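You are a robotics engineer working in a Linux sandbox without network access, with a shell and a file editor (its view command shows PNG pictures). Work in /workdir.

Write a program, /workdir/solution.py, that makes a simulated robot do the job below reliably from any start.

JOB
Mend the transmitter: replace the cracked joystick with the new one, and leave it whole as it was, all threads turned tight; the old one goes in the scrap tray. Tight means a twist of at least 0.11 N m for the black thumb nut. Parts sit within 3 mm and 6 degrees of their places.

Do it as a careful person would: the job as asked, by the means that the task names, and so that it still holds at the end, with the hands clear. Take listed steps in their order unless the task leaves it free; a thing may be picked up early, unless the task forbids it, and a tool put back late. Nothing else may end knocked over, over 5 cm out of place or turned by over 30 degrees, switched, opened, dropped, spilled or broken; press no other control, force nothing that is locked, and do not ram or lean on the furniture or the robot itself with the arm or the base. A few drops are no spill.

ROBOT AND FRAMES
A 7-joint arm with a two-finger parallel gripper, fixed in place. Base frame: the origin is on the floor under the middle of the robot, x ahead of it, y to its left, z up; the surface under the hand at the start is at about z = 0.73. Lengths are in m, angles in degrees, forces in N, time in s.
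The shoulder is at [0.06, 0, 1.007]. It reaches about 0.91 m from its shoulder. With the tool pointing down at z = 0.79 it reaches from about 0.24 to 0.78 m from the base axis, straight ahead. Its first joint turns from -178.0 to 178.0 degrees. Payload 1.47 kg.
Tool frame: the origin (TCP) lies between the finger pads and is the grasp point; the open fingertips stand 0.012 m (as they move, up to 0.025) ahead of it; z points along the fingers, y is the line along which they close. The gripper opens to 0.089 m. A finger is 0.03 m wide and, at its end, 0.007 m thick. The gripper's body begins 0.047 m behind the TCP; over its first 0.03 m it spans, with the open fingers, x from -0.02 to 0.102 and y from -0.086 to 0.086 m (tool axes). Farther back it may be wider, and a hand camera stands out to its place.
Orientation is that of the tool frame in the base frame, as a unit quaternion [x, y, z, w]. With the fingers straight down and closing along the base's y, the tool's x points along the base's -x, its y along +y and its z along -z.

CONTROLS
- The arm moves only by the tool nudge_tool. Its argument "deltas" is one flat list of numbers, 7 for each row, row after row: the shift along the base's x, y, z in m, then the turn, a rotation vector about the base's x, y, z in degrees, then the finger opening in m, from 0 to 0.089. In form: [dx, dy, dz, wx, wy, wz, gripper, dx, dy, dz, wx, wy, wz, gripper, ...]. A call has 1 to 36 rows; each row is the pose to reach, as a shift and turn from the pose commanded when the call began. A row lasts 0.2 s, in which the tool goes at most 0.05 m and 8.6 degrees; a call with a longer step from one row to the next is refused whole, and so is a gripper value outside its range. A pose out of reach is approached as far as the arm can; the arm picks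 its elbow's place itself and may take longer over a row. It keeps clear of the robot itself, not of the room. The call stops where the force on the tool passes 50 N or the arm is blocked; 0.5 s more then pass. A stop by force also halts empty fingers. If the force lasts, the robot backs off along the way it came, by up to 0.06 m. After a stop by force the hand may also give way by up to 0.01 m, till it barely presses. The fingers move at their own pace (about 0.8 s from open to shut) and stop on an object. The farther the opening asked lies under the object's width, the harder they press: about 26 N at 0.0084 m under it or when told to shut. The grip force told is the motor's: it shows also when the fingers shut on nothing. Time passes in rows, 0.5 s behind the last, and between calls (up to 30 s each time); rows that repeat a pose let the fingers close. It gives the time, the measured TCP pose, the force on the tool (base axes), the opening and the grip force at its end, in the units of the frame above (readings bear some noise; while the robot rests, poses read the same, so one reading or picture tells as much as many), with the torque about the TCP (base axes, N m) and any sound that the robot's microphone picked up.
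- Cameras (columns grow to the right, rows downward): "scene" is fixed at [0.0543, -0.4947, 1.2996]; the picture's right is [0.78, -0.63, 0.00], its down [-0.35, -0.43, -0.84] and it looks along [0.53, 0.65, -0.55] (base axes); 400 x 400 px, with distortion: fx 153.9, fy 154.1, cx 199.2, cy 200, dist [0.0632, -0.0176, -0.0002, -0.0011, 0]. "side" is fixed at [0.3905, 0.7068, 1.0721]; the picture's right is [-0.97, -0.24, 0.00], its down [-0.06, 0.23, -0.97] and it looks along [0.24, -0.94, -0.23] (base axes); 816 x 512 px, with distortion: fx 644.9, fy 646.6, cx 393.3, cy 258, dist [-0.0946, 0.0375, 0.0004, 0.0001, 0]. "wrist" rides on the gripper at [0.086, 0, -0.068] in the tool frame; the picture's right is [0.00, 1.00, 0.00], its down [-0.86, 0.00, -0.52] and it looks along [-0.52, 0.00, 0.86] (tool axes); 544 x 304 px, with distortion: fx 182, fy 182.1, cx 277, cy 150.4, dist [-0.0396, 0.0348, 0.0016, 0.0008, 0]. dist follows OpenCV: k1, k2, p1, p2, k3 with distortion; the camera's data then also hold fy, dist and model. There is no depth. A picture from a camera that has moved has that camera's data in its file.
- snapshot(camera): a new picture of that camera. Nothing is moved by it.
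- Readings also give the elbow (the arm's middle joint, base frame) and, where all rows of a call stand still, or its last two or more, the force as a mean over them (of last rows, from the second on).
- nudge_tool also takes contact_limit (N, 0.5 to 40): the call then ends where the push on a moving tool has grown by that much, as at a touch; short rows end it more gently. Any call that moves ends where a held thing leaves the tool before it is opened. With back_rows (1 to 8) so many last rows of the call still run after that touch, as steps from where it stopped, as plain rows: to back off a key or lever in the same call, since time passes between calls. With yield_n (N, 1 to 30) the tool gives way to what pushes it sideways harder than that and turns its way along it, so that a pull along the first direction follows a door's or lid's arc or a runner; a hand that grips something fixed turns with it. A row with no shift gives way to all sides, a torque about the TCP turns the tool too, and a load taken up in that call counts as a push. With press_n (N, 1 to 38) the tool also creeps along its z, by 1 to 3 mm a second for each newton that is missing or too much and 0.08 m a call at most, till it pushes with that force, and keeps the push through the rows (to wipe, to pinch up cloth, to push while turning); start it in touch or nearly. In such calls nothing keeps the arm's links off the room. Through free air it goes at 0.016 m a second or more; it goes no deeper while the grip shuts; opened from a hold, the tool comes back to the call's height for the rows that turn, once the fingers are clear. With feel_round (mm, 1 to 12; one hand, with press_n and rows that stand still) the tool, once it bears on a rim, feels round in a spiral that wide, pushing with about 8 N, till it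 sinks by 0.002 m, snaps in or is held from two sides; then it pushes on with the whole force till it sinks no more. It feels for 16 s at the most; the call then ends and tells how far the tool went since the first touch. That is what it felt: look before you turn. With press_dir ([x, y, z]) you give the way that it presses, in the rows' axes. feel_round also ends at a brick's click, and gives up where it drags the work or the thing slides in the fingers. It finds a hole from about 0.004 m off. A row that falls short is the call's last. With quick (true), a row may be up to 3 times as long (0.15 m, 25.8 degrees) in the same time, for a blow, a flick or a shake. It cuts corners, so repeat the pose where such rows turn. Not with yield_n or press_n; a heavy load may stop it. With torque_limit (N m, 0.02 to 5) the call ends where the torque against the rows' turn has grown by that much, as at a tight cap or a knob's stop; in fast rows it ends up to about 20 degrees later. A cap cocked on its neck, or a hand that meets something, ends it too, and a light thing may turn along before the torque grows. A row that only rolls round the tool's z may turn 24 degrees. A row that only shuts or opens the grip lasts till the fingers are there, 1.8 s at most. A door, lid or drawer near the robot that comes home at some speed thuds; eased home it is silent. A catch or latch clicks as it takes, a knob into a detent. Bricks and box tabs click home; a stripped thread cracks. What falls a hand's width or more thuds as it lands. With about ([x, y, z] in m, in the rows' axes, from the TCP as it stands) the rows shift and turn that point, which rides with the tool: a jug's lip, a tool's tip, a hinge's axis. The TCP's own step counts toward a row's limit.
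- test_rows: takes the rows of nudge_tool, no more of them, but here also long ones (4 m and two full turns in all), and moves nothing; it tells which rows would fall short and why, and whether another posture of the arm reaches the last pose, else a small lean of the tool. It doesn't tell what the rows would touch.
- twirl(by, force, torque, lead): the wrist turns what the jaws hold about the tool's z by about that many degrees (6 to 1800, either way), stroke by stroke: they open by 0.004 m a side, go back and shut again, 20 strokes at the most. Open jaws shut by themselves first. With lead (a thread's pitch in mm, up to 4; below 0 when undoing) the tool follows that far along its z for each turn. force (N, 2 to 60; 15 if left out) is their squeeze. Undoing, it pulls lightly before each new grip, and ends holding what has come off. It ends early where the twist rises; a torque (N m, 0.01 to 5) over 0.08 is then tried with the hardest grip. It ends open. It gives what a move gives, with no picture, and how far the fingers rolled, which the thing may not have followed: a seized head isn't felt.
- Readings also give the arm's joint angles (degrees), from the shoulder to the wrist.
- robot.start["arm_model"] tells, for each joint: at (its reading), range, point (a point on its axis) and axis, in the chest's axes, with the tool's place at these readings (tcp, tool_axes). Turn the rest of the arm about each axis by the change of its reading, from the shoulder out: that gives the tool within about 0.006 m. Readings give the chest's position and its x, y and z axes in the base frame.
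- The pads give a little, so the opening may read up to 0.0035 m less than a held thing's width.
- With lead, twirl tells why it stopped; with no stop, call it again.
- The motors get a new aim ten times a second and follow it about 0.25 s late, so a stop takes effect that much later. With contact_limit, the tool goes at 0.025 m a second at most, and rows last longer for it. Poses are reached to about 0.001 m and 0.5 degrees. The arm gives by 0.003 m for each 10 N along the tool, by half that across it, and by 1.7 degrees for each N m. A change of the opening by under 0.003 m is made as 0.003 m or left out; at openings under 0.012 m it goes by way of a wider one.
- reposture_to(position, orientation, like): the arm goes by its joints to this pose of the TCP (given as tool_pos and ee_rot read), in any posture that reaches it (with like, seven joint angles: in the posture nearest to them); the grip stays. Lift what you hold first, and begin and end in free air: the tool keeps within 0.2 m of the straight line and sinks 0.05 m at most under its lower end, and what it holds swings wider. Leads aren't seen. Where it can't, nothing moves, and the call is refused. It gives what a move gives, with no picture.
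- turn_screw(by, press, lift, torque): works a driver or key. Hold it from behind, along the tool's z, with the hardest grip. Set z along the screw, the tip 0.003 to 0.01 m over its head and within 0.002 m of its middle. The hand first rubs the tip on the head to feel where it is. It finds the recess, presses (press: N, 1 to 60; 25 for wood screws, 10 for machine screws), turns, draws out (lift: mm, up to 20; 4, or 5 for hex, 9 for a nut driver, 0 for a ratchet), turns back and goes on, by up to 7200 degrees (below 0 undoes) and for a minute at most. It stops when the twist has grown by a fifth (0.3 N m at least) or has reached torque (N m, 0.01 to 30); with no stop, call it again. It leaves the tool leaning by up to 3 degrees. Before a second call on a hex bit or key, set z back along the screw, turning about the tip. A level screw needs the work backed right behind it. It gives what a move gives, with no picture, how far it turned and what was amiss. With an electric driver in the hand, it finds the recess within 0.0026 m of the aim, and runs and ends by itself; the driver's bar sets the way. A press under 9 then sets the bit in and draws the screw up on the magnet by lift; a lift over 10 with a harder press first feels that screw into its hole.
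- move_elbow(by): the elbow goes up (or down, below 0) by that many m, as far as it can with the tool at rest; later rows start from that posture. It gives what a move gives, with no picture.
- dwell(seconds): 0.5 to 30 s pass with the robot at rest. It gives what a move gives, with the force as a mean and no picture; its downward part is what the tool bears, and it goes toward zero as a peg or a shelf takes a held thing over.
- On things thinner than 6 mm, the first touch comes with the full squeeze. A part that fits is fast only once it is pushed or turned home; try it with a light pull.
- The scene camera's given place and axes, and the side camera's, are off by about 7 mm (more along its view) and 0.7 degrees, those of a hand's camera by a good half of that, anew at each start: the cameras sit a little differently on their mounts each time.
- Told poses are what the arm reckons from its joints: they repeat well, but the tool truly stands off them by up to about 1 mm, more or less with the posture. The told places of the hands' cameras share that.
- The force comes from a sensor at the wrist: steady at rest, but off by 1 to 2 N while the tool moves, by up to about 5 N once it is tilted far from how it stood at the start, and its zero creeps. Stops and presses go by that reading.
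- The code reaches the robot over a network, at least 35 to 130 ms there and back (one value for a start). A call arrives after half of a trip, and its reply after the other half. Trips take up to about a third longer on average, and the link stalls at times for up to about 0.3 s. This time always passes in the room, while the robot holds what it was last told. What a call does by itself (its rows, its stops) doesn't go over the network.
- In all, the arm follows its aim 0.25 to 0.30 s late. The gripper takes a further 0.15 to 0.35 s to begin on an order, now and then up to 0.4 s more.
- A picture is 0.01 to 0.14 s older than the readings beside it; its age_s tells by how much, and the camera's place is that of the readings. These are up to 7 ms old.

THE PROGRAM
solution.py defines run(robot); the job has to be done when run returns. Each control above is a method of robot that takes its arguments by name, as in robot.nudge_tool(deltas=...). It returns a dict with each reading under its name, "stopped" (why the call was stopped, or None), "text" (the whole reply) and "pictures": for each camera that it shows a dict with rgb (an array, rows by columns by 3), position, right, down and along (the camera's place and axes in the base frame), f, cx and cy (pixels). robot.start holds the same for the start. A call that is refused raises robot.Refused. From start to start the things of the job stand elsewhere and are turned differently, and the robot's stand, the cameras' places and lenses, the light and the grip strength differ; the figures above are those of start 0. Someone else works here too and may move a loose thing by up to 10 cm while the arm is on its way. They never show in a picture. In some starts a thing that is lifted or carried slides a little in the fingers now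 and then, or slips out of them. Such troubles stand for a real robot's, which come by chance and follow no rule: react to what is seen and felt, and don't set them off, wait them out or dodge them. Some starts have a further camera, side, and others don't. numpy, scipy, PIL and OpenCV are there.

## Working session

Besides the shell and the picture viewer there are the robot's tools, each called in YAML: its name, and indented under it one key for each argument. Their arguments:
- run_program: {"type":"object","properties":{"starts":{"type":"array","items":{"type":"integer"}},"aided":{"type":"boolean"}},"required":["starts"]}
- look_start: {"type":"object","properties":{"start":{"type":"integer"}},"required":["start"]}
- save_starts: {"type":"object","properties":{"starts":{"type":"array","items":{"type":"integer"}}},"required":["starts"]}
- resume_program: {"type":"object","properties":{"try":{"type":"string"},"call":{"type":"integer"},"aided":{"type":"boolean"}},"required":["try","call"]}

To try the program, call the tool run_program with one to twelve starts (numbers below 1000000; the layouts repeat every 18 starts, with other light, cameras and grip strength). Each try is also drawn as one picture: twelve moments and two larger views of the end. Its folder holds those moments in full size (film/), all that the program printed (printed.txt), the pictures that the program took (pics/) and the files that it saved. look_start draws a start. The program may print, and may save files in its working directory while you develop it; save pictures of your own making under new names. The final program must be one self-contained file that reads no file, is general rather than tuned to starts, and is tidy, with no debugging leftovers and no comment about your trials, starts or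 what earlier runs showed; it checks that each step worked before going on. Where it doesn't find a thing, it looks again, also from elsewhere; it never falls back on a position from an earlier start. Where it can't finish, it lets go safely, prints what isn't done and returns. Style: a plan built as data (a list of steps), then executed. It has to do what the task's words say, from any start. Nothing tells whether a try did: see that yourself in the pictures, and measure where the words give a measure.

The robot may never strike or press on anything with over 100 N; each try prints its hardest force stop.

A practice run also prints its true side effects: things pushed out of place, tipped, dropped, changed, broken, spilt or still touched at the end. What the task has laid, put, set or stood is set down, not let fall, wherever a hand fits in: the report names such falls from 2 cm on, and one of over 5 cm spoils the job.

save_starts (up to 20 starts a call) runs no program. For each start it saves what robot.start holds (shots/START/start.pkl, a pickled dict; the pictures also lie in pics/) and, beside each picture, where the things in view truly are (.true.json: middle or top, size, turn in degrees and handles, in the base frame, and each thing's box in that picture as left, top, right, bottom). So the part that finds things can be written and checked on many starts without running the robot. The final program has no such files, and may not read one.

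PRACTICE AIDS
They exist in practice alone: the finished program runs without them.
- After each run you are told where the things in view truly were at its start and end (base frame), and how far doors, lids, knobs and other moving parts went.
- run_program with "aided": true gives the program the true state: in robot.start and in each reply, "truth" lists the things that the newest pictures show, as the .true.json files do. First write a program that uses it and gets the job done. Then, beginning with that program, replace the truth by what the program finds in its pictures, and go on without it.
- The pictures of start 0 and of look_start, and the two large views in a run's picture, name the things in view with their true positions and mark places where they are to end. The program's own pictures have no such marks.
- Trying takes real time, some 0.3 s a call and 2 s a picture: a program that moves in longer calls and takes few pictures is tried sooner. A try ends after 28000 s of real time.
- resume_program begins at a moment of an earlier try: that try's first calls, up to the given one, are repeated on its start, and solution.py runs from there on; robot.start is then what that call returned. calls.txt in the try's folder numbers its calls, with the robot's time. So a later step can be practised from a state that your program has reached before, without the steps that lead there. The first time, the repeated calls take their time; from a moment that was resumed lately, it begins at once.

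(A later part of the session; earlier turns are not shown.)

View /workdir/a.png

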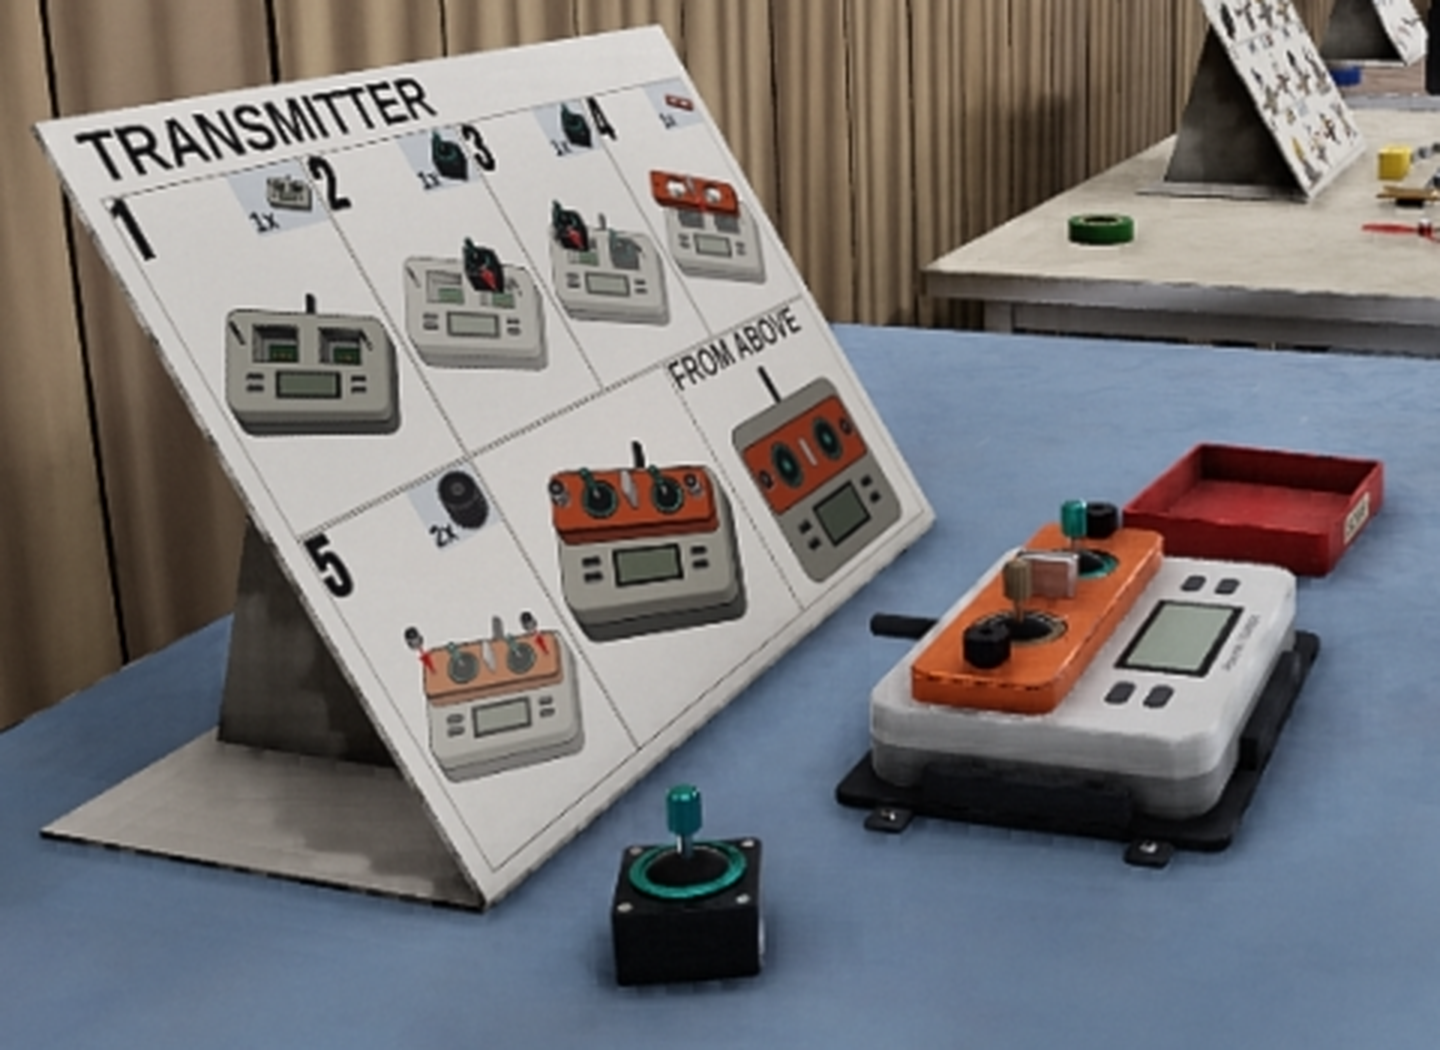

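View /workdir/b.png

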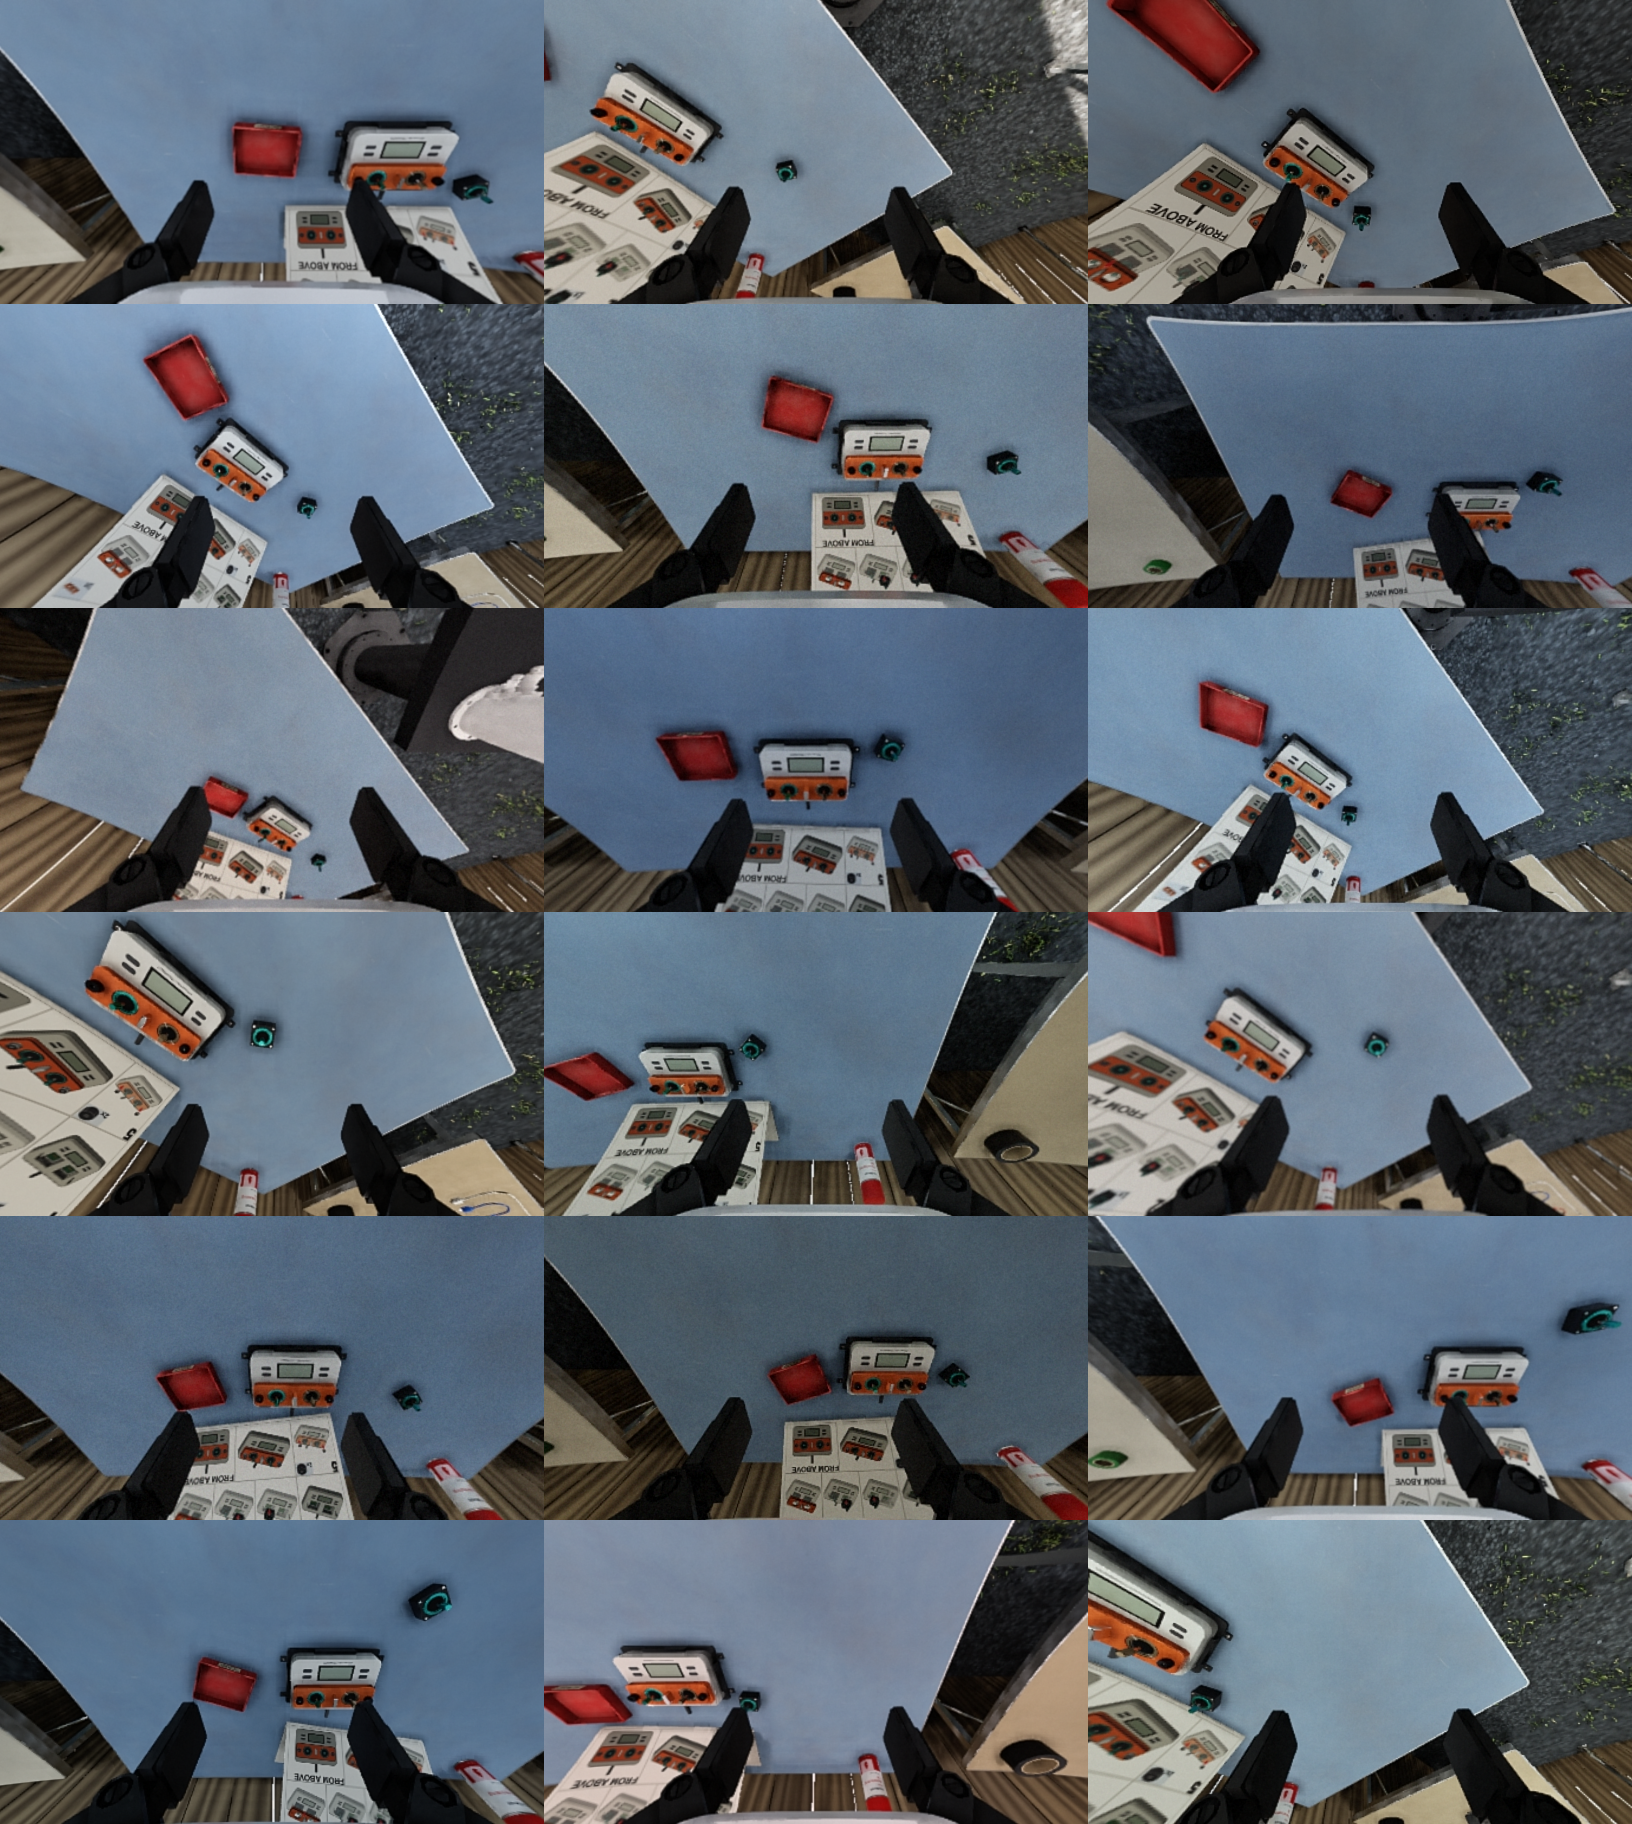

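```bash
cd /workdir; cat > crop.py <<'E'
import json
from PIL import Image, ImageDraw
W=Image.new('RGB',(300*6,300*3))
V=Image.new('RGB',(600*3,400*3))
k=0
for s in range(18):
    im=Image.open(f'shots/{s}/pics/000_side.png')
    T=json.load(open(f'shots/{s}/pics/000_side.true.json'))['things']
    c=json.load(open(f'shots/{s}/pics/000_side.json'))
    for t in T:
        if t['name']=='new joystick' and 'box' in t:
            l,tp,r,b=t['box']; cx,cy=(l+r)/2,(tp+b)/2; h=max(r-l,b-tp)*0.65
            a=im.crop((int(cx-h),int(cy-h),int(cx+h),int(cy+h))).resize((300,300),Image.LANCZOS)
            import math
            az=math.degrees(math.atan2(c['position'][1]-t['centre'][1],c['position'][0]-t['centre'][0]))
            ImageDraw.Draw(a).text((3,3),f"{s} yaw {t['yaw']} cam az rel {(az-t['yaw']+180)%360-180:.0f}",fill='yellow')
            W.paste(a,((s%6)*300,(s//6)*300))
        if t['name']=='grey transmitter' and 'box' in t and k<9:
            l,tp,r,b=t['box']; cx,cy=(l+r)/2,(tp+b)/2; h=max(r-l,b-tp)*0.65
            a=im.crop((int(cx-h),int(cy-h*2/3),int(cx+h),int(cy+h*2/3))).resize((600,400),Image.LANCZOS)
            V.paste(a,((k%3)*600,(k//3)*400)); k+=1
W.save('a.png');V.save('b.png')
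E
python3 crop.py
```

```text
(no output)
```

View /workdir/a.png

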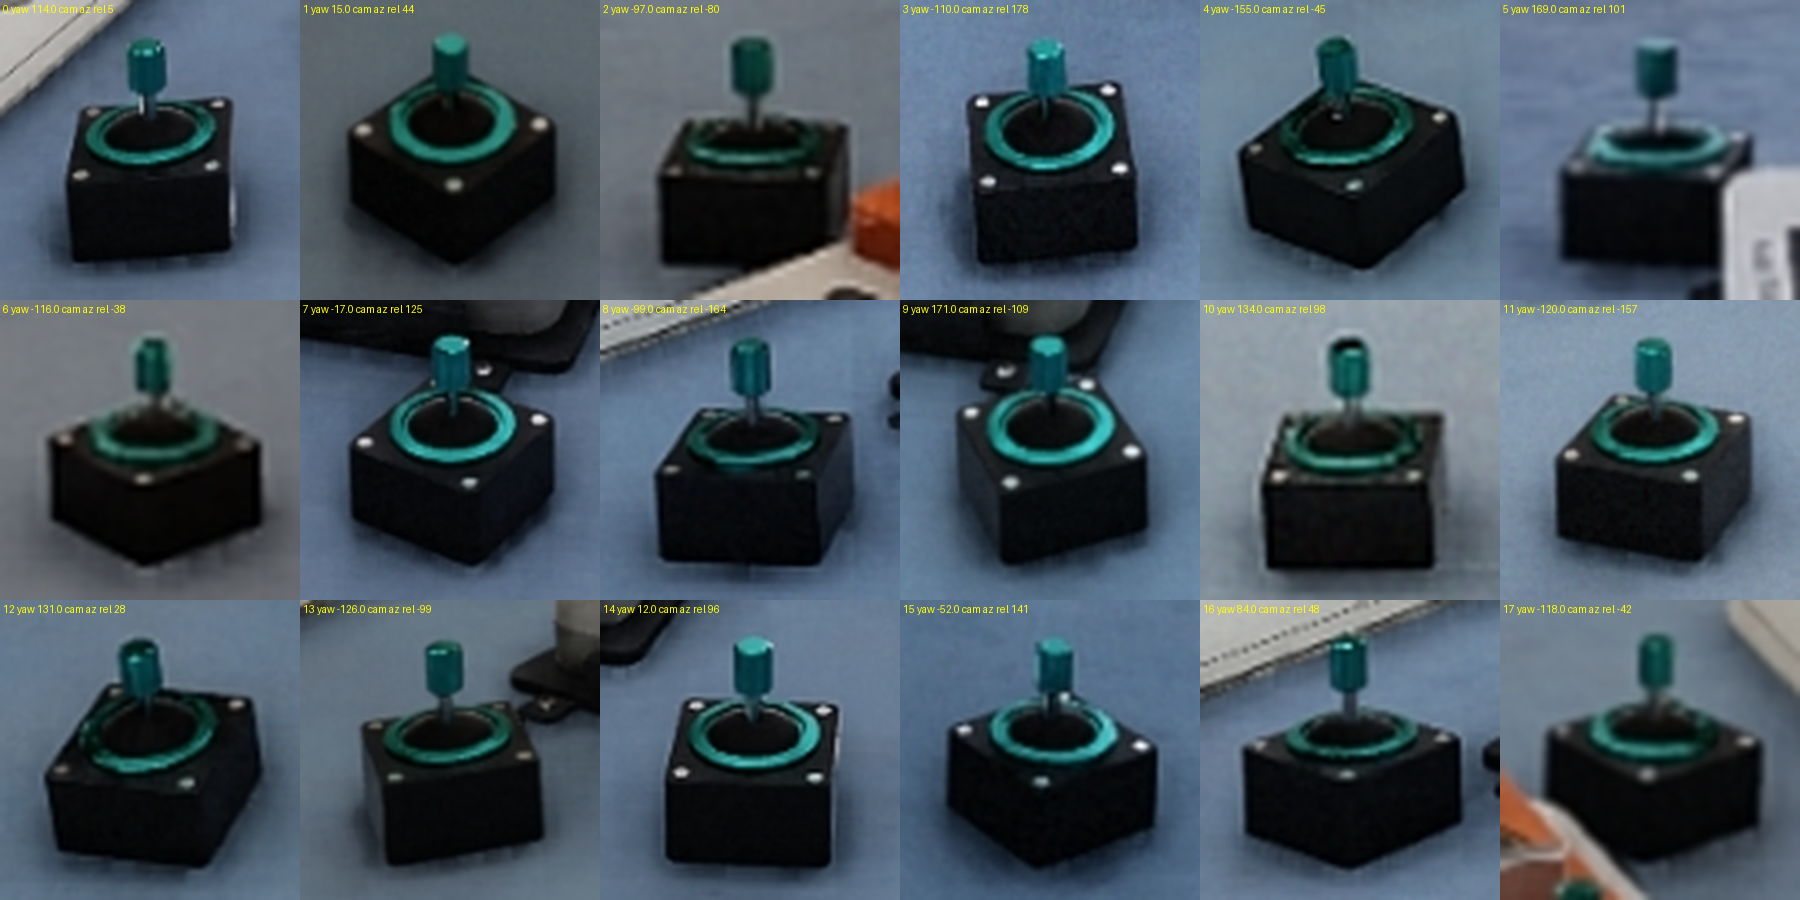

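View /workdir/b.png

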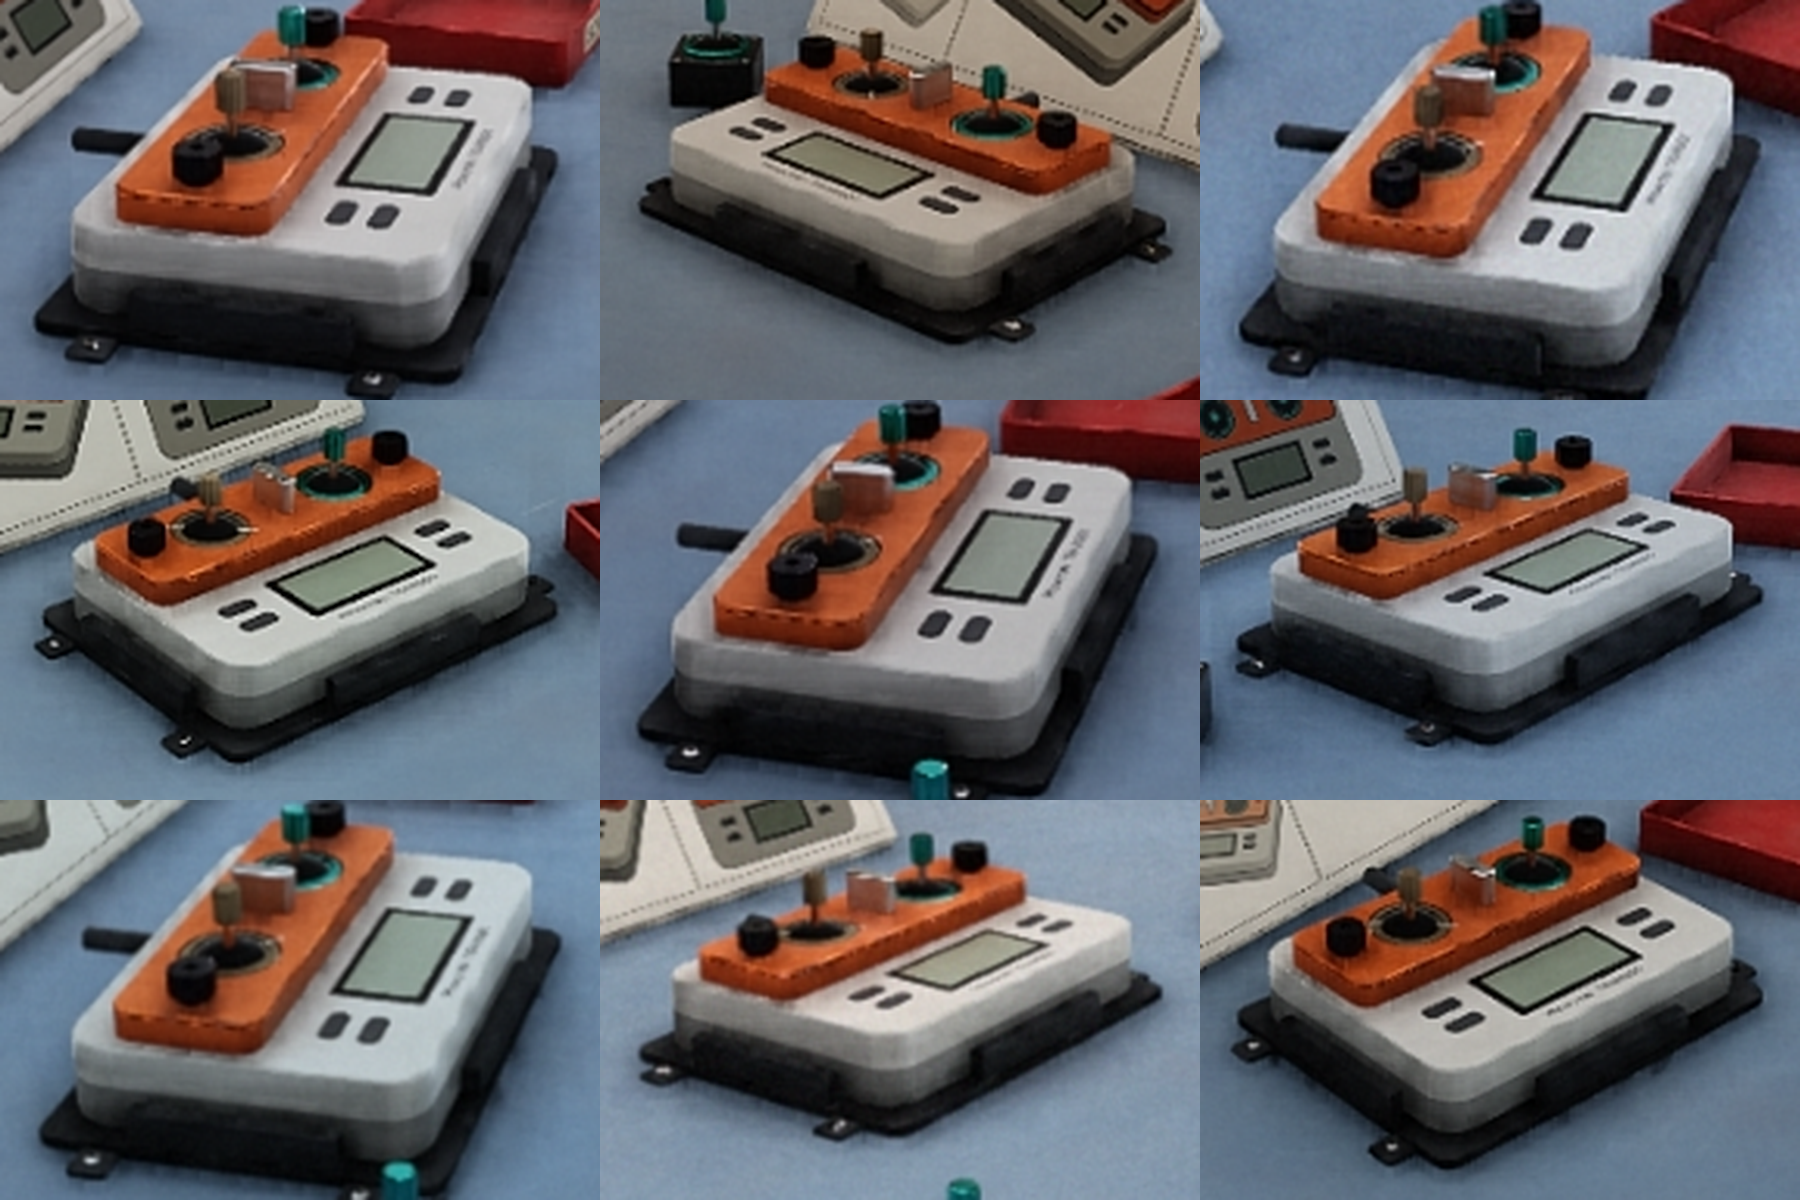

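```bash
cd /workdir; mkdir -p dev; cat > dev/lib.py <<'E'
import math, pickle, time
import numpy as np
from scipy.spatial.transform import Rotation as Rot

def down(yaw, tilt=0.0):
    """tool x (camera side) points to azimuth yaw; tilt>0 swings the fingers toward the camera side's opposite"""
    return Rot.from_euler('z', yaw, degrees=True) * Rot.from_euler('x', 180, degrees=True) * Rot.from_euler('y', tilt, degrees=True)

class Arm:
    def __init__(s, robot):
        s.r = robot; s.last = robot.start; s.grip = 0.089; s.n=0; s.log=[]
    @property
    def pos(s): return np.array(s.last['tool_pos'])
    @property
    def rot(s): return Rot.from_quat(s.last['ee_rot'])
    @property
    def yaw(s):
        m = s.rot.as_matrix(); return math.degrees(math.atan2(m[1,0], m[0,0]))
    def note(s, tag, rep, full=False):
        s.n+=1
        if 'tool_pos' in rep: s.last = rep
        if full: print(s.n, tag, 'KEYS', list(rep), list(rep.get('pictures') or {}), '\n', rep['text'])
        else:
            print(s.n, tag, 't', rep.get('time_s'), 'p', rep.get('tool_pos'), 'yaw %.1f'%s.yaw, 'F', rep.get('contact_force'), 'T', rep.get('ft_torque'), 'gap', rep.get('finger_gap'), rep.get('grasp_force'), 'j', rep.get('joint angles'), 'STOP' if rep.get('stopped') else '', rep.get('stopped') or '')
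        return rep
    def rows(s, p, R, grip, step=0.04, turn=8.0, hold=0):
        d = np.asarray(p) - s.pos
        w = (R * s.rot.inv()).as_rotvec(degrees=True)
        n = max(1, math.ceil(np.linalg.norm(d)/step), math.ceil(np.linalg.norm(w)/turn))
        out=[]
        for i in list(range(1, n+1))+[n]*hold:
            out += list(d*i/n) + list(w*i/n) + [grip]
        return [float(x) for x in out]
    def go(s, p, R=None, grip=None, step=0.04, turn=8.0, hold=0, full=False, **kw):
        if R is None: R = s.rot
        if grip is not None: s.grip = grip
        return s.note('go', s.r.nudge_tool(deltas=s.rows(p,R,s.grip,step,turn,hold), **kw), full)
    def rel(s, d, grip=None, n=1, w=(0,0,0), hold=0, full=False, **kw):
        if grip is not None: s.grip = grip
        out=[]
        for i in list(range(1, n+1))+[n]*hold:
            out += [float(x*i/n) for x in d] + [float(x*i/n) for x in w] + [s.grip]
        return s.note('rel', s.r.nudge_tool(deltas=out, **kw), full)
    def snap(s, tag, cam='wrist', full=False):
        rep = s.r.snapshot(camera=cam)
        if full: print(list(rep), rep['text'])
        pickle.dump({'pic':rep['pictures'][cam], 'pos':s.last['tool_pos'], 'rot':s.last['ee_rot'], 'gap':s.last['finger_gap'], 'truth':rep.get('truth')}, open(f'{tag}.pkl','wb'))
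        return rep
def things(rep):
    t = rep['truth']
    if isinstance(t, dict): t = t.get('things', t)
    return t
E
cat > dev/e1.py <<'E'
def run(robot):
    a = Arm(robot)
    print(robot.start['truth'])
    print([m for m in dir(robot) if not m.startswith('_')])
    c = np.array([0.622,-0.01,0.0])
    t=time.time()
    rep = robot.reposture_to(position=[0.55,-0.05,1.0], orientation=list(map(float,down(90).as_quat())))
    a.note('repost', rep, True)
    print('rt', time.time()-t)
    a.snap('v0', full=True)
    print('rt', time.time()-t)
    a.go(c+[0,0,0.88], down(90), full=True)
    print('rt', time.time()-t)
    a.snap('v1')
    a.go(c+[0,0,0.86], down(0)); a.snap('v2')
    a.go(c+[0,0,0.86], down(-90)); a.snap('v3')
    a.go(c+[0,0.075,0.83], down(-90)); a.snap('v4')
    a.go(c+[0,0.075,0.83], down(0)); a.snap('v5')
    a.go(c+[0,0.075,0.83], down(90)); a.snap('v6')
    a.go([0.68,0.195,0.83], down(90)); a.snap('v7')
    for g in (0.06,0.04,0.02,0.0):
        a.rel([0,0,0],g, full=(g==0.0)); a.snap('g%d'%(g*1000))
    print(robot.test_rows(deltas=[0.3,0,0,0,0,0,0.05]))
    print('rt', time.time()-t)
E
cat dev/lib.py dev/e1.py > solution.py
```

```text
(no output)
```

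run_program:
  starts: [0]
  aided: true

```text
start 0: the program ran to its end; ended at 28 s after 25 calls; force stops 0; side effects: none; picture: runs/002_start0/film.png
truly, at the start (base frame, m): new joystick middle [0.68, 0.195, 0.758], turned 114.0 degrees; joystick middle [0.622, -0.048, 0.782], turned -90.0 degrees; orange face plate middle [0.622, -0.01, 0.785], turned -90.0 degrees; black thumb nut middle [0.622, 0.065, 0.789], turned -90.0 degrees; black thumb nut middle [0.622, -0.085, 0.789], turned -90.0 degrees; cracked joystick middle [0.622, 0.028, 0.782], turned -90.0 degrees; scrap tray inside top [0.585, -0.265, 0.733], turned -95.0 degrees; scrap tray middle [0.585, -0.265, 0.742], turned -95.0 degrees; grey transmitter middle [0.616, -0.01, 0.765], turned -90.0 degrees
truly, at the end (base frame, m): new joystick middle [0.68, 0.195, 0.758], turned 114.0 degrees; joystick middle [0.622, -0.048, 0.782], turned -90.0 degrees; orange face plate middle [0.622, -0.01, 0.785], turned -90.0 degrees; black thumb nut middle [0.622, 0.065, 0.789], turned -90.0 degrees; black thumb nut middle [0.622, -0.085, 0.789], turned -90.0 degrees; cracked joystick middle [0.622, 0.028, 0.782], turned -90.0 degrees; scrap tray inside top [0.585, -0.265, 0.733], turned -95.0 degrees; grey transmitter middle [0.616, -0.01, 0.765], turned -90.0 degrees; transmitter leaflet middle [0.851, -0.013, 0.863], turned -90.0 degrees
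ngles', 'elbow', "joints allow a turn about the tool's z of", 'chest position', 'chest axes', 'truth', 'pictures'] [] 
 time_s: 27.6
tool_pos: [0.6798, 0.1955, 0.83]
ee_rot: [0.706, 0.708, 0.0, 0.0]
contact_force: [-0.1, -0.2, 0.2]
mean force: [-0.08, -0.23, 0.08]
ft_torque: [0.02, -0.02, 0.0]
finger_gap: 0.0
grasp_force: 21.2
joint angles: [6.2, 44.6, 16.2, 76.8, -13.0, 60.4, -65.6]
elbow: [0.2989, 0.0412, 1.1801]
joints allow a turn about the tool's z of: [270.0, -120.0]
chest position: [0.0001, 0.0001, 1.007]
chest axes: [[1.0, 0.0, 0.0], [0.0, 1.0, 0.0], [0.0, 0.0, 1.0]]
{'stopped': None, 'text': 'would fall short: row 1 (row 1: the arm is stretched; short by 0.226 m and 0.0 degrees; no clear posture reaches the last pose from here)', 'would fall short': 'row 1 (row 1: the arm is stretched; short by 0.226 m and 0.0 degrees; no clear posture reaches the last pose from here)', 'truth': [{'name': 'new joystick', 'centre': [0.68, 0.195, 0.758], 'size': [0.046, 0.046, 0.056], 'yaw': 114.0, 'tilt': 0, 'foot_top_z': [0.73, 0.786]}, {'name': 'joystick', 'centre': [0.622, -0.048, 0.782], 'size': [0.046, 0.046, 0.056], 'yaw': -90.0, 'tilt': 0, 'foot_top_z': [0.754, 0.81]}, {'name': 'orange face plate', 'centre': [0.622, -0.01, 0.785], 'size': [0.176, 0.057, 0.031], 'yaw': -90.0, 'tilt': 0, 'foot_top_z': [0.77, 0.801]}, {'name': 'black thumb nut', 'centre': [0.622, 0.065, 0.789], 'size': [0.018, 0.018, 0.013], 'yaw': -90.0, 'tilt': 0, 'foot_top_z': [0.783, 0.796]}, {'name': 'black thumb nut', 'centre': [0.622, -0.085, 0.789], 'size': [0.018, 0.018, 0.013], 'yaw': -90.0, 'tilt': 0, 'foot_top_z': [0.783, 0.796]}, {'name': 'cracked joystick', 'centre': [0.622, 0.028, 0.782], 'size': [0.046, 0.046, 0.056], 'yaw': -90.0, 'tilt': 0, 'foot_top_z': [0.754, 0.81]}, {'name': 'scrap tray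 inside', 'top': [0.585, -0.265, 0.733], 'size': [0.122, 0.102], 'yaw': -95.0}, {'name': 'grey transmitter', 'centre': [0.616, -0.01, 0.765], 'size': [0.186, 0.168, 0.058], 'yaw': -90.0, 'tilt': 0, 'foot_top_z': [0.736, 0.794]}, {'name': 'transmitter leaflet', 'centre': [0.851, -0.013, 0.863], 'size': [0.42, 0.193, 0.265], 'yaw': -90.0, 'tilt': 0, 'foot_top_z': [0.73, 0.995]}, {'name': 'penetrating oil can', 'centre': [0.95, 0.49, 0.811], 'size': [0.066, 0.066, 0.162], 'yaw': -75.0, 'tilt': 0, 'foot_top_z': [0.73, 0.891]}, {'name': 'lid', 'centre': [0.95, 0.49, 0.883], 'size': [0.066, 0.066, 0.046], 'yaw': -75.0, 'tilt': 0, 'foot_top_z': [0.86, 0.906]}], 'pictures': {}}
rt 8.512078762054443
```

```bash
cd /workdir; ls -R runs/002_start0 | head -80; cat runs/002_start0/printed.txt | cut -c1-400 | head -120; cat runs/002_start0/calls.txt | cut -c1-200
```

```text
runs/002_start0:
calls.txt
film
film.png
g0.pkl
g20.pkl
g40.pkl
g60.pkl
pics
printed.txt
solution.py
v0.pkl
v1.pkl
v2.pkl
v3.pkl
v4.pkl
v5.pkl
v6.pkl
v7.pkl

runs/002_start0/film:
00_0s.png
01_0s.png
02_6s.png
03_6s.png
04_13s.png
05_13s.png
06_21s.png
07_21s.png
08_26s.png
09_26s.png
10_28s.png
11_28s.png

runs/002_start0/pics:
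000_scene.json
000_scene.png
000_side.json
000_side.png
000_wrist.json
000_wrist.png
003_wrist.json
003_wrist.png
005_wrist.json
005_wrist.png
007_wrist.json
007_wrist.png
010_wrist.json
010_wrist.png
012_wrist.json
012_wrist.png
014_wrist.json
014_wrist.png
017_wrist.json
017_wrist.png
019_wrist.json
019_wrist.png
021_wrist.json
021_wrist.png
023_wrist.json
023_wrist.png
026_wrist.json
026_wrist.png
028_wrist.json
028_wrist.png
[{'name': 'new joystick', 'centre': [0.68, 0.195, 0.758], 'size': [0.046, 0.046, 0.056], 'yaw': 114.0, 'tilt': 0, 'foot_top_z': [0.73, 0.786]}, {'name': 'joystick', 'centre': [0.622, -0.048, 0.782], 'size': [0.046, 0.046, 0.056], 'yaw': -90.0, 'tilt': 0, 'foot_top_z': [0.754, 0.81]}, {'name': 'orange face plate', 'centre': [0.622, -0.01, 0.785], 'size': [0.176, 0.057, 0.031], 'yaw': -90.0, 'tilt':
['Refused', 'start']
1 repost KEYS ['stopped', 'text', 'time_s', 'tool_pos', 'ee_rot', 'contact_force', 'ft_torque', 'finger_gap', 'grasp_force', 'joint angles', 'elbow', 'chest position', 'chest axes', 'truth', 'pictures'] [] 
 time_s: 5.6
tool_pos: [0.5501, -0.0497, 1.0]
ee_rot: [0.707, 0.708, -0.001, 0.0]
contact_force: [0.1, -0.4, 0.0]
ft_torque: [0.04, 0.01, 0.0]
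finger_gap: 0.0887
grasp_force: 0.0
joint angles: [-7.5, 3.3, 1.8, 107.5, -0.2, 69.3, -95.7]
elbow: [0.1291, -0.0071, 1.2959]
chest position: [0.0001, 0.0001, 1.007]
chest axes: [[1.0, 0.0, 0.0], [0.0, 1.0, 0.0], [0.0, 0.0, 1.0]]
rt 0.991112470626831
['stopped', 'text', 'taken', 'truth', 'pictures'] taken
rt 1.4369053840637207
2 go KEYS ['stopped', 'text', 'time_s', 'tool_pos', 'ee_rot', 'contact_force', 'ft_torque', 'finger_gap', 'grasp_force', 'joint angles', 'elbow', "joints allow a turn about the tool's z of", 'chest position', 'chest axes', 'truth', 'pictures'] [] 
 time_s: 7.2
tool_pos: [0.6219, -0.0098, 0.8795]
ee_rot: [0.707, 0.707, 0.001, 0.001]
contact_force: [0.2, -0.2, -0.1]
ft_torque: [0.02, 0.02, 0.0]
finger_gap: 0.0887
grasp_force: 0.0
joint angles: [-9.8, 22.7, 10.0, 102.4, -4.6, 55.2, -87.9]
elbow: [0.2198, -0.018, 1.257]
joints allow a turn about the tool's z of: [300.0, -120.0]
chest position: [0.0001, 0.0001, 1.007]
chest axes: [[1.0, 0.0, 0.0], [0.0, 1.0, 0.0], [0.0, 0.0, 1.0]]
rt 1.7118768692016602
3 go t 10.3 p [0.6222, -0.01, 0.8608] yaw -0.1 F [0.0, 0.1, 0.2] T [-0.03, -0.01, -0.01] gap 0.0887 0.2 j [2.2, 24.0, -3.7, 103.3, 1.9, 52.7, -2.3]  
4 go t 13.3 p [0.6218, -0.0107, 0.8592] yaw -90.2 F [0.0, -0.4, -0.2] T [0.05, -0.01, -0.01] gap 0.0887 0.0 j [14.6, 25.0, -17.8, 103.5, 9.6, 52.8, 82.6]  
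5 go t 14.6 p [0.6223, 0.0651, 0.8303] yaw -89.7 F [0.0, -0.6, -0.1] T [0.07, -0.02, -0.01] gap 0.0887 0.1 j [20.3, 28.3, -15.5, 103.4, 9.3, 49.7, 90.3]  
6 go t 17.6 p [0.6215, 0.0648, 0.8304] yaw -0.2 F [-0.1, -0.1, 0.1] T [0.01, -0.02, -0.01] gap 0.0887 0.0 j [6.2, 27.1, 0.4, 104.0, 0.1, 48.9, 6.6]  
7 go t 20.7 p [0.6219, 0.0652, 0.8301] yaw 90.0 F [-0.1, -0.2, -0.2] T [0.02, -0.02, -0.01] gap 0.0887 0.1 j [-7.6, 28.1, 16.1, 103.8, -10.0, 49.4, -76.8]  
8 go t 22.3 p [0.6797, 0.1957, 0.8296] yaw 90.2 F [-0.1, 0.0, 0.0] T [0.01, -0.03, 0.0] gap 0.0887 0.0 j [6.3, 44.6, 16.2, 76.8, -13.0, 60.4, -65.6]  
9 rel t 23.6 p [0.6798, 0.1955, 0.83] yaw 90.2 F [0.0, -0.2, 0.0] T [0.01, -0.01, 0.0] gap 0.06 0.1 j [6.2, 44.6, 16.2, 76.8, -13.0, 60.4, -65.6]  
10 rel t 24.8 p [0.6798, 0.1955, 0.83] yaw 90.2 F [-0.1, -0.3, 0.2] T [0.03, -0.01, 0.0] gap 0.0401 0.1 j [6.2, 44.6, 16.2, 76.8, -13.0, 60.4, -65.6]  
11 rel t 26.3 p [0.6798, 0.1955, 0.83] yaw 90.2 F [-0.1, -0.2, 0.0] T [0.02, -0.02, 0.0] gap 0.0199 0.0 j [6.2, 44.6, 16.2, 76.8, -13.0, 60.4, -65.6]  
12 rel KEYS ['stopped', 'text', 'time_s', 'tool_pos', 'ee_rot', 'contact_force', 'mean force', 'ft_torque', 'finger_gap', 'grasp_force', 'joint angles', 'elbow', "joints allow a turn about the tool's z of", 'chest position', 'chest axes', 'truth', 'pictures'] [] 
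 time_s: 27.6
tool_pos: [0.6798, 0.1955, 0.83]
ee_rot: [0.706, 0.708, 0.0, 0.0]
contact_force: [-0.1, -0.2, 0.2]
mean force: [-0.08, -0.23, 0.08]
ft_torque: [0.02, -0.02, 0.0]
finger_gap: 0.0
grasp_force: 21.2
joint angles: [6.2, 44.6, 16.2, 76.8, -13.0, 60.4, -65.6]
elbow: [0.2989, 0.0412, 1.1801]
joints allow a turn about the tool's z of: [270.0, -120.0]
chest position: [0.0001, 0.0001, 1.007]
chest axes: [[1.0, 0.0, 0.0], [0.0, 1.0, 0.0], [0.0, 0.0, 1.0]]
{'stopped': None, 'text': 'would fall short: row 1 (row 1: the arm is stretched; short by 0.226 m and 0.0 degrees; no clear posture reaches the last pose from here)', 'would fall short': 'row 1 (row 1: the arm is stretched; short by 0.226 m and 0.0 degrees; no clear posture reaches the last pose from here)', 'truth': [{'name': 'new joystick', 'centre': [0.68, 0.195, 0.758], 'size': [0.046, 0.046, 
rt 8.512078762054443
1 5.6 s reposture_to
2 5.6 s snapshot
3 7.2 s nudge_tool
4 7.2 s snapshot
5 10.3 s nudge_tool
6 10.3 s snapshot
7 13.3 s nudge_tool
8 13.4 s snapshot
9 14.6 s nudge_tool
10 14.6 s snapshot
11 17.6 s nudge_tool
12 17.7 s snapshot
13 20.7 s nudge_tool
14 20.7 s snapshot
15 22.3 s nudge_tool
16 22.4 s snapshot
17 23.6 s nudge_tool
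18 23.6 s snapshot
19 24.8 s nudge_tool
20 24.9 s snapshot
21 26.3 s nudge_tool
22 26.3 s snapshot
23 27.6 s nudge_tool
24 27.6 s snapshot
25 27.6 s test_rows
```

```bash
cd /workdir; cat > dev/mont.py <<'E'
import sys,pickle,numpy as np,cv2
# usage: mont.py out scale cols files...
out,sc,cols=sys.argv[1],float(sys.argv[2]),int(sys.argv[3])
ims=[]
for f in sys.argv[4:]:
    if f.endswith('.pkl'): im=pickle.load(open(f,'rb'))['pic']['rgb'][...,::-1]
    else: im=cv2.imread(f)
    im=cv2.resize(np.ascontiguousarray(im),None,fx=sc,fy=sc,interpolation=cv2.INTER_CUBIC)
    cv2.putText(im,'/'.join(f.split('/')[-3:]),(4,14),0,0.45,(0,255,255),1)
    ims.append(im)
h=max(i.shape[0] for i in ims);w=max(i.shape[1] for i in ims)
rows=(len(ims)+cols-1)//cols
W=np.zeros((rows*h,cols*w,3),np.uint8)
for k,i in enumerate(ims): W[(k//cols)*h:(k//cols)*h+i.shape[0],(k%cols)*w:(k%cols)*w+i.shape[1]]=i
cv2.imwrite(out,W)
E
R=runs/002_start0; python3 dev/mont.py a.png 1.8 2 $R/v[1-6].pkl;  python3 dev/mont.py b.png 1.8 2 $R/v0.pkl $R/v7.pkl $R/g60.pkl $R/g40.pkl $R/g20.pkl $R/g0.pkl
python3 - <<'E'
import pickle,numpy as np
from scipy.spatial.transform import Rotation as Rot
for s in range(18):
    d=pickle.load(open(f'shots/{s}/start.pkl','rb')); p=d['pictures']['wrist']
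    R=Rot.from_quat(d['ee_rot']).as_matrix()
    print(s,np.round(R.T@(p['position']-np.array(d['tool_pos'])),4),np.round(R.T@p['right'],3),np.round(R.T@p['along'],3),p['f'],p['fy'],p['cx'],p['cy'],p['dist'],p['rgb'].shape,p['model'])
E
```

```text
0 [ 0.0871 -0.0004 -0.0677] [0.001 1.    0.   ] [-0.517  0.     0.856] 182.0 182.1 277.0 150.4 [-0.0396  0.0348  0.0016  0.0008  0.    ] (304, 544, 3) radial
1 [ 0.0866 -0.0001 -0.0679] [ 0.     1.    -0.001] [-0.517  0.001  0.856] 182.0 182.1 277.0 150.4 [-0.0396  0.0348  0.0016  0.0008  0.    ] (304, 544, 3) radial
2 [ 0.0865  0.     -0.0678] [-0.002  1.    -0.   ] [-0.517 -0.001  0.856] 182.0 182.1 277.0 150.4 [-0.0396  0.0348  0.0016  0.0008  0.    ] (304, 544, 3) radial
3 [ 0.0862  0.     -0.0679] [0.001 1.    0.001] [-0.519 -0.     0.855] 182.0 182.1 277.0 150.4 [-0.0396  0.0348  0.0016  0.0008  0.    ] (304, 544, 3) radial
4 [ 0.0862 -0.     -0.0678] [-0.001  1.    -0.   ] [-0.517 -0.     0.856] 182.0 182.1 277.0 150.4 [-0.0396  0.0348  0.0016  0.0008  0.    ] (304, 544, 3) radial
5 [ 0.0865  0.0003 -0.0682] [-0.     1.    -0.001] [-0.518  0.001  0.855] 182.0 182.1 277.0 150.4 [-0.0396  0.0348  0.0016  0.0008  0.    ] (304, 544, 3) radial
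6 [ 0.0865 -0.0001 -0.068 ] [-0.001  1.    -0.001] [-0.516  0.001  0.857] 182.0 182.1 277.0 150.4 [-0.0396  0.0348  0.0016  0.0008  0.    ] (304, 544, 3) radial
7 [ 0.0867 -0.0002 -0.0677] [0.002 1.    0.   ] [-0.518  0.     0.856] 182.0 182.1 277.0 150.4 [-0.0396  0.0348  0.0016  0.0008  0.    ] (304, 544, 3) radial
8 [ 0.0866 -0.0002 -0.0681] [-0.002  1.     0.   ] [-0.517 -0.001  0.856] 182.0 182.1 277.0 150.4 [-0.0396  0.0348  0.0016  0.0008  0.    ] (304, 544, 3) radial
9 [ 0.0866 -0.0002 -0.0678] [-0.001  1.    -0.001] [-0.516  0.     0.857] 182.0 182.1 277.0 150.4 [-0.0396  0.0348  0.0016  0.0008  0.    ] (304, 544, 3) radial
10 [ 0.0864  0.     -0.0681] [0.    1.    0.001] [-0.518 -0.001  0.855] 182.0 182.1 277.0 150.4 [-0.0396  0.0348  0.0016  0.0008  0.    ] (304, 544, 3) radial
11 [ 0.0865  0.     -0.0679] [-0.  1.  0.] [-0.518 -0.     0.855] 182.0 182.1 277.0 150.4 [-0.0396  0.0348  0.0016  0.0008  0.    ] (304, 544, 3) radial
12 [ 0.0866  0.0002 -0.0678] [ 0.  1. -0.] [-0.518  0.     0.856] 182.0 182.1 277.0 150.4 [-0.0396  0.0348  0.0016  0.0008  0.    ] (304, 544, 3) radial
13 [ 0.0868 -0.0002 -0.0679] [0.002 1.    0.001] [-0.518  0.     0.856] 182.0 182.1 277.0 150.4 [-0.0396  0.0348  0.0016  0.0008  0.    ] (304, 544, 3) radial
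14 [ 0.0864 -0.     -0.0677] [0.001 1.    0.   ] [-0.518  0.     0.856] 182.0 182.1 277.0 150.4 [-0.0396  0.0348  0.0016  0.0008  0.    ] (304, 544, 3) radial
15 [ 0.0866 -0.0001 -0.0676] [-0.     1.     0.001] [-0.517 -0.001  0.856] 182.0 182.1 277.0 150.4 [-0.0396  0.0348  0.0016  0.0008  0.    ] (304, 544, 3) radial
16 [ 0.0867 -0.0001 -0.0678] [-0.     1.     0.001] [-0.518 -0.001  0.855] 182.0 182.1 277.0 150.4 [-0.0396  0.0348  0.0016  0.0008  0.    ] (304, 544, 3) radial
17 [ 0.0865  0.     -0.0679] [-0.001  1.     0.   ] [-0.518 -0.001  0.855] 182.0 182.1 277.0 150.4 [-0.0396  0.0348  0.0016  0.0008  0.    ] (304, 544, 3) radial
```

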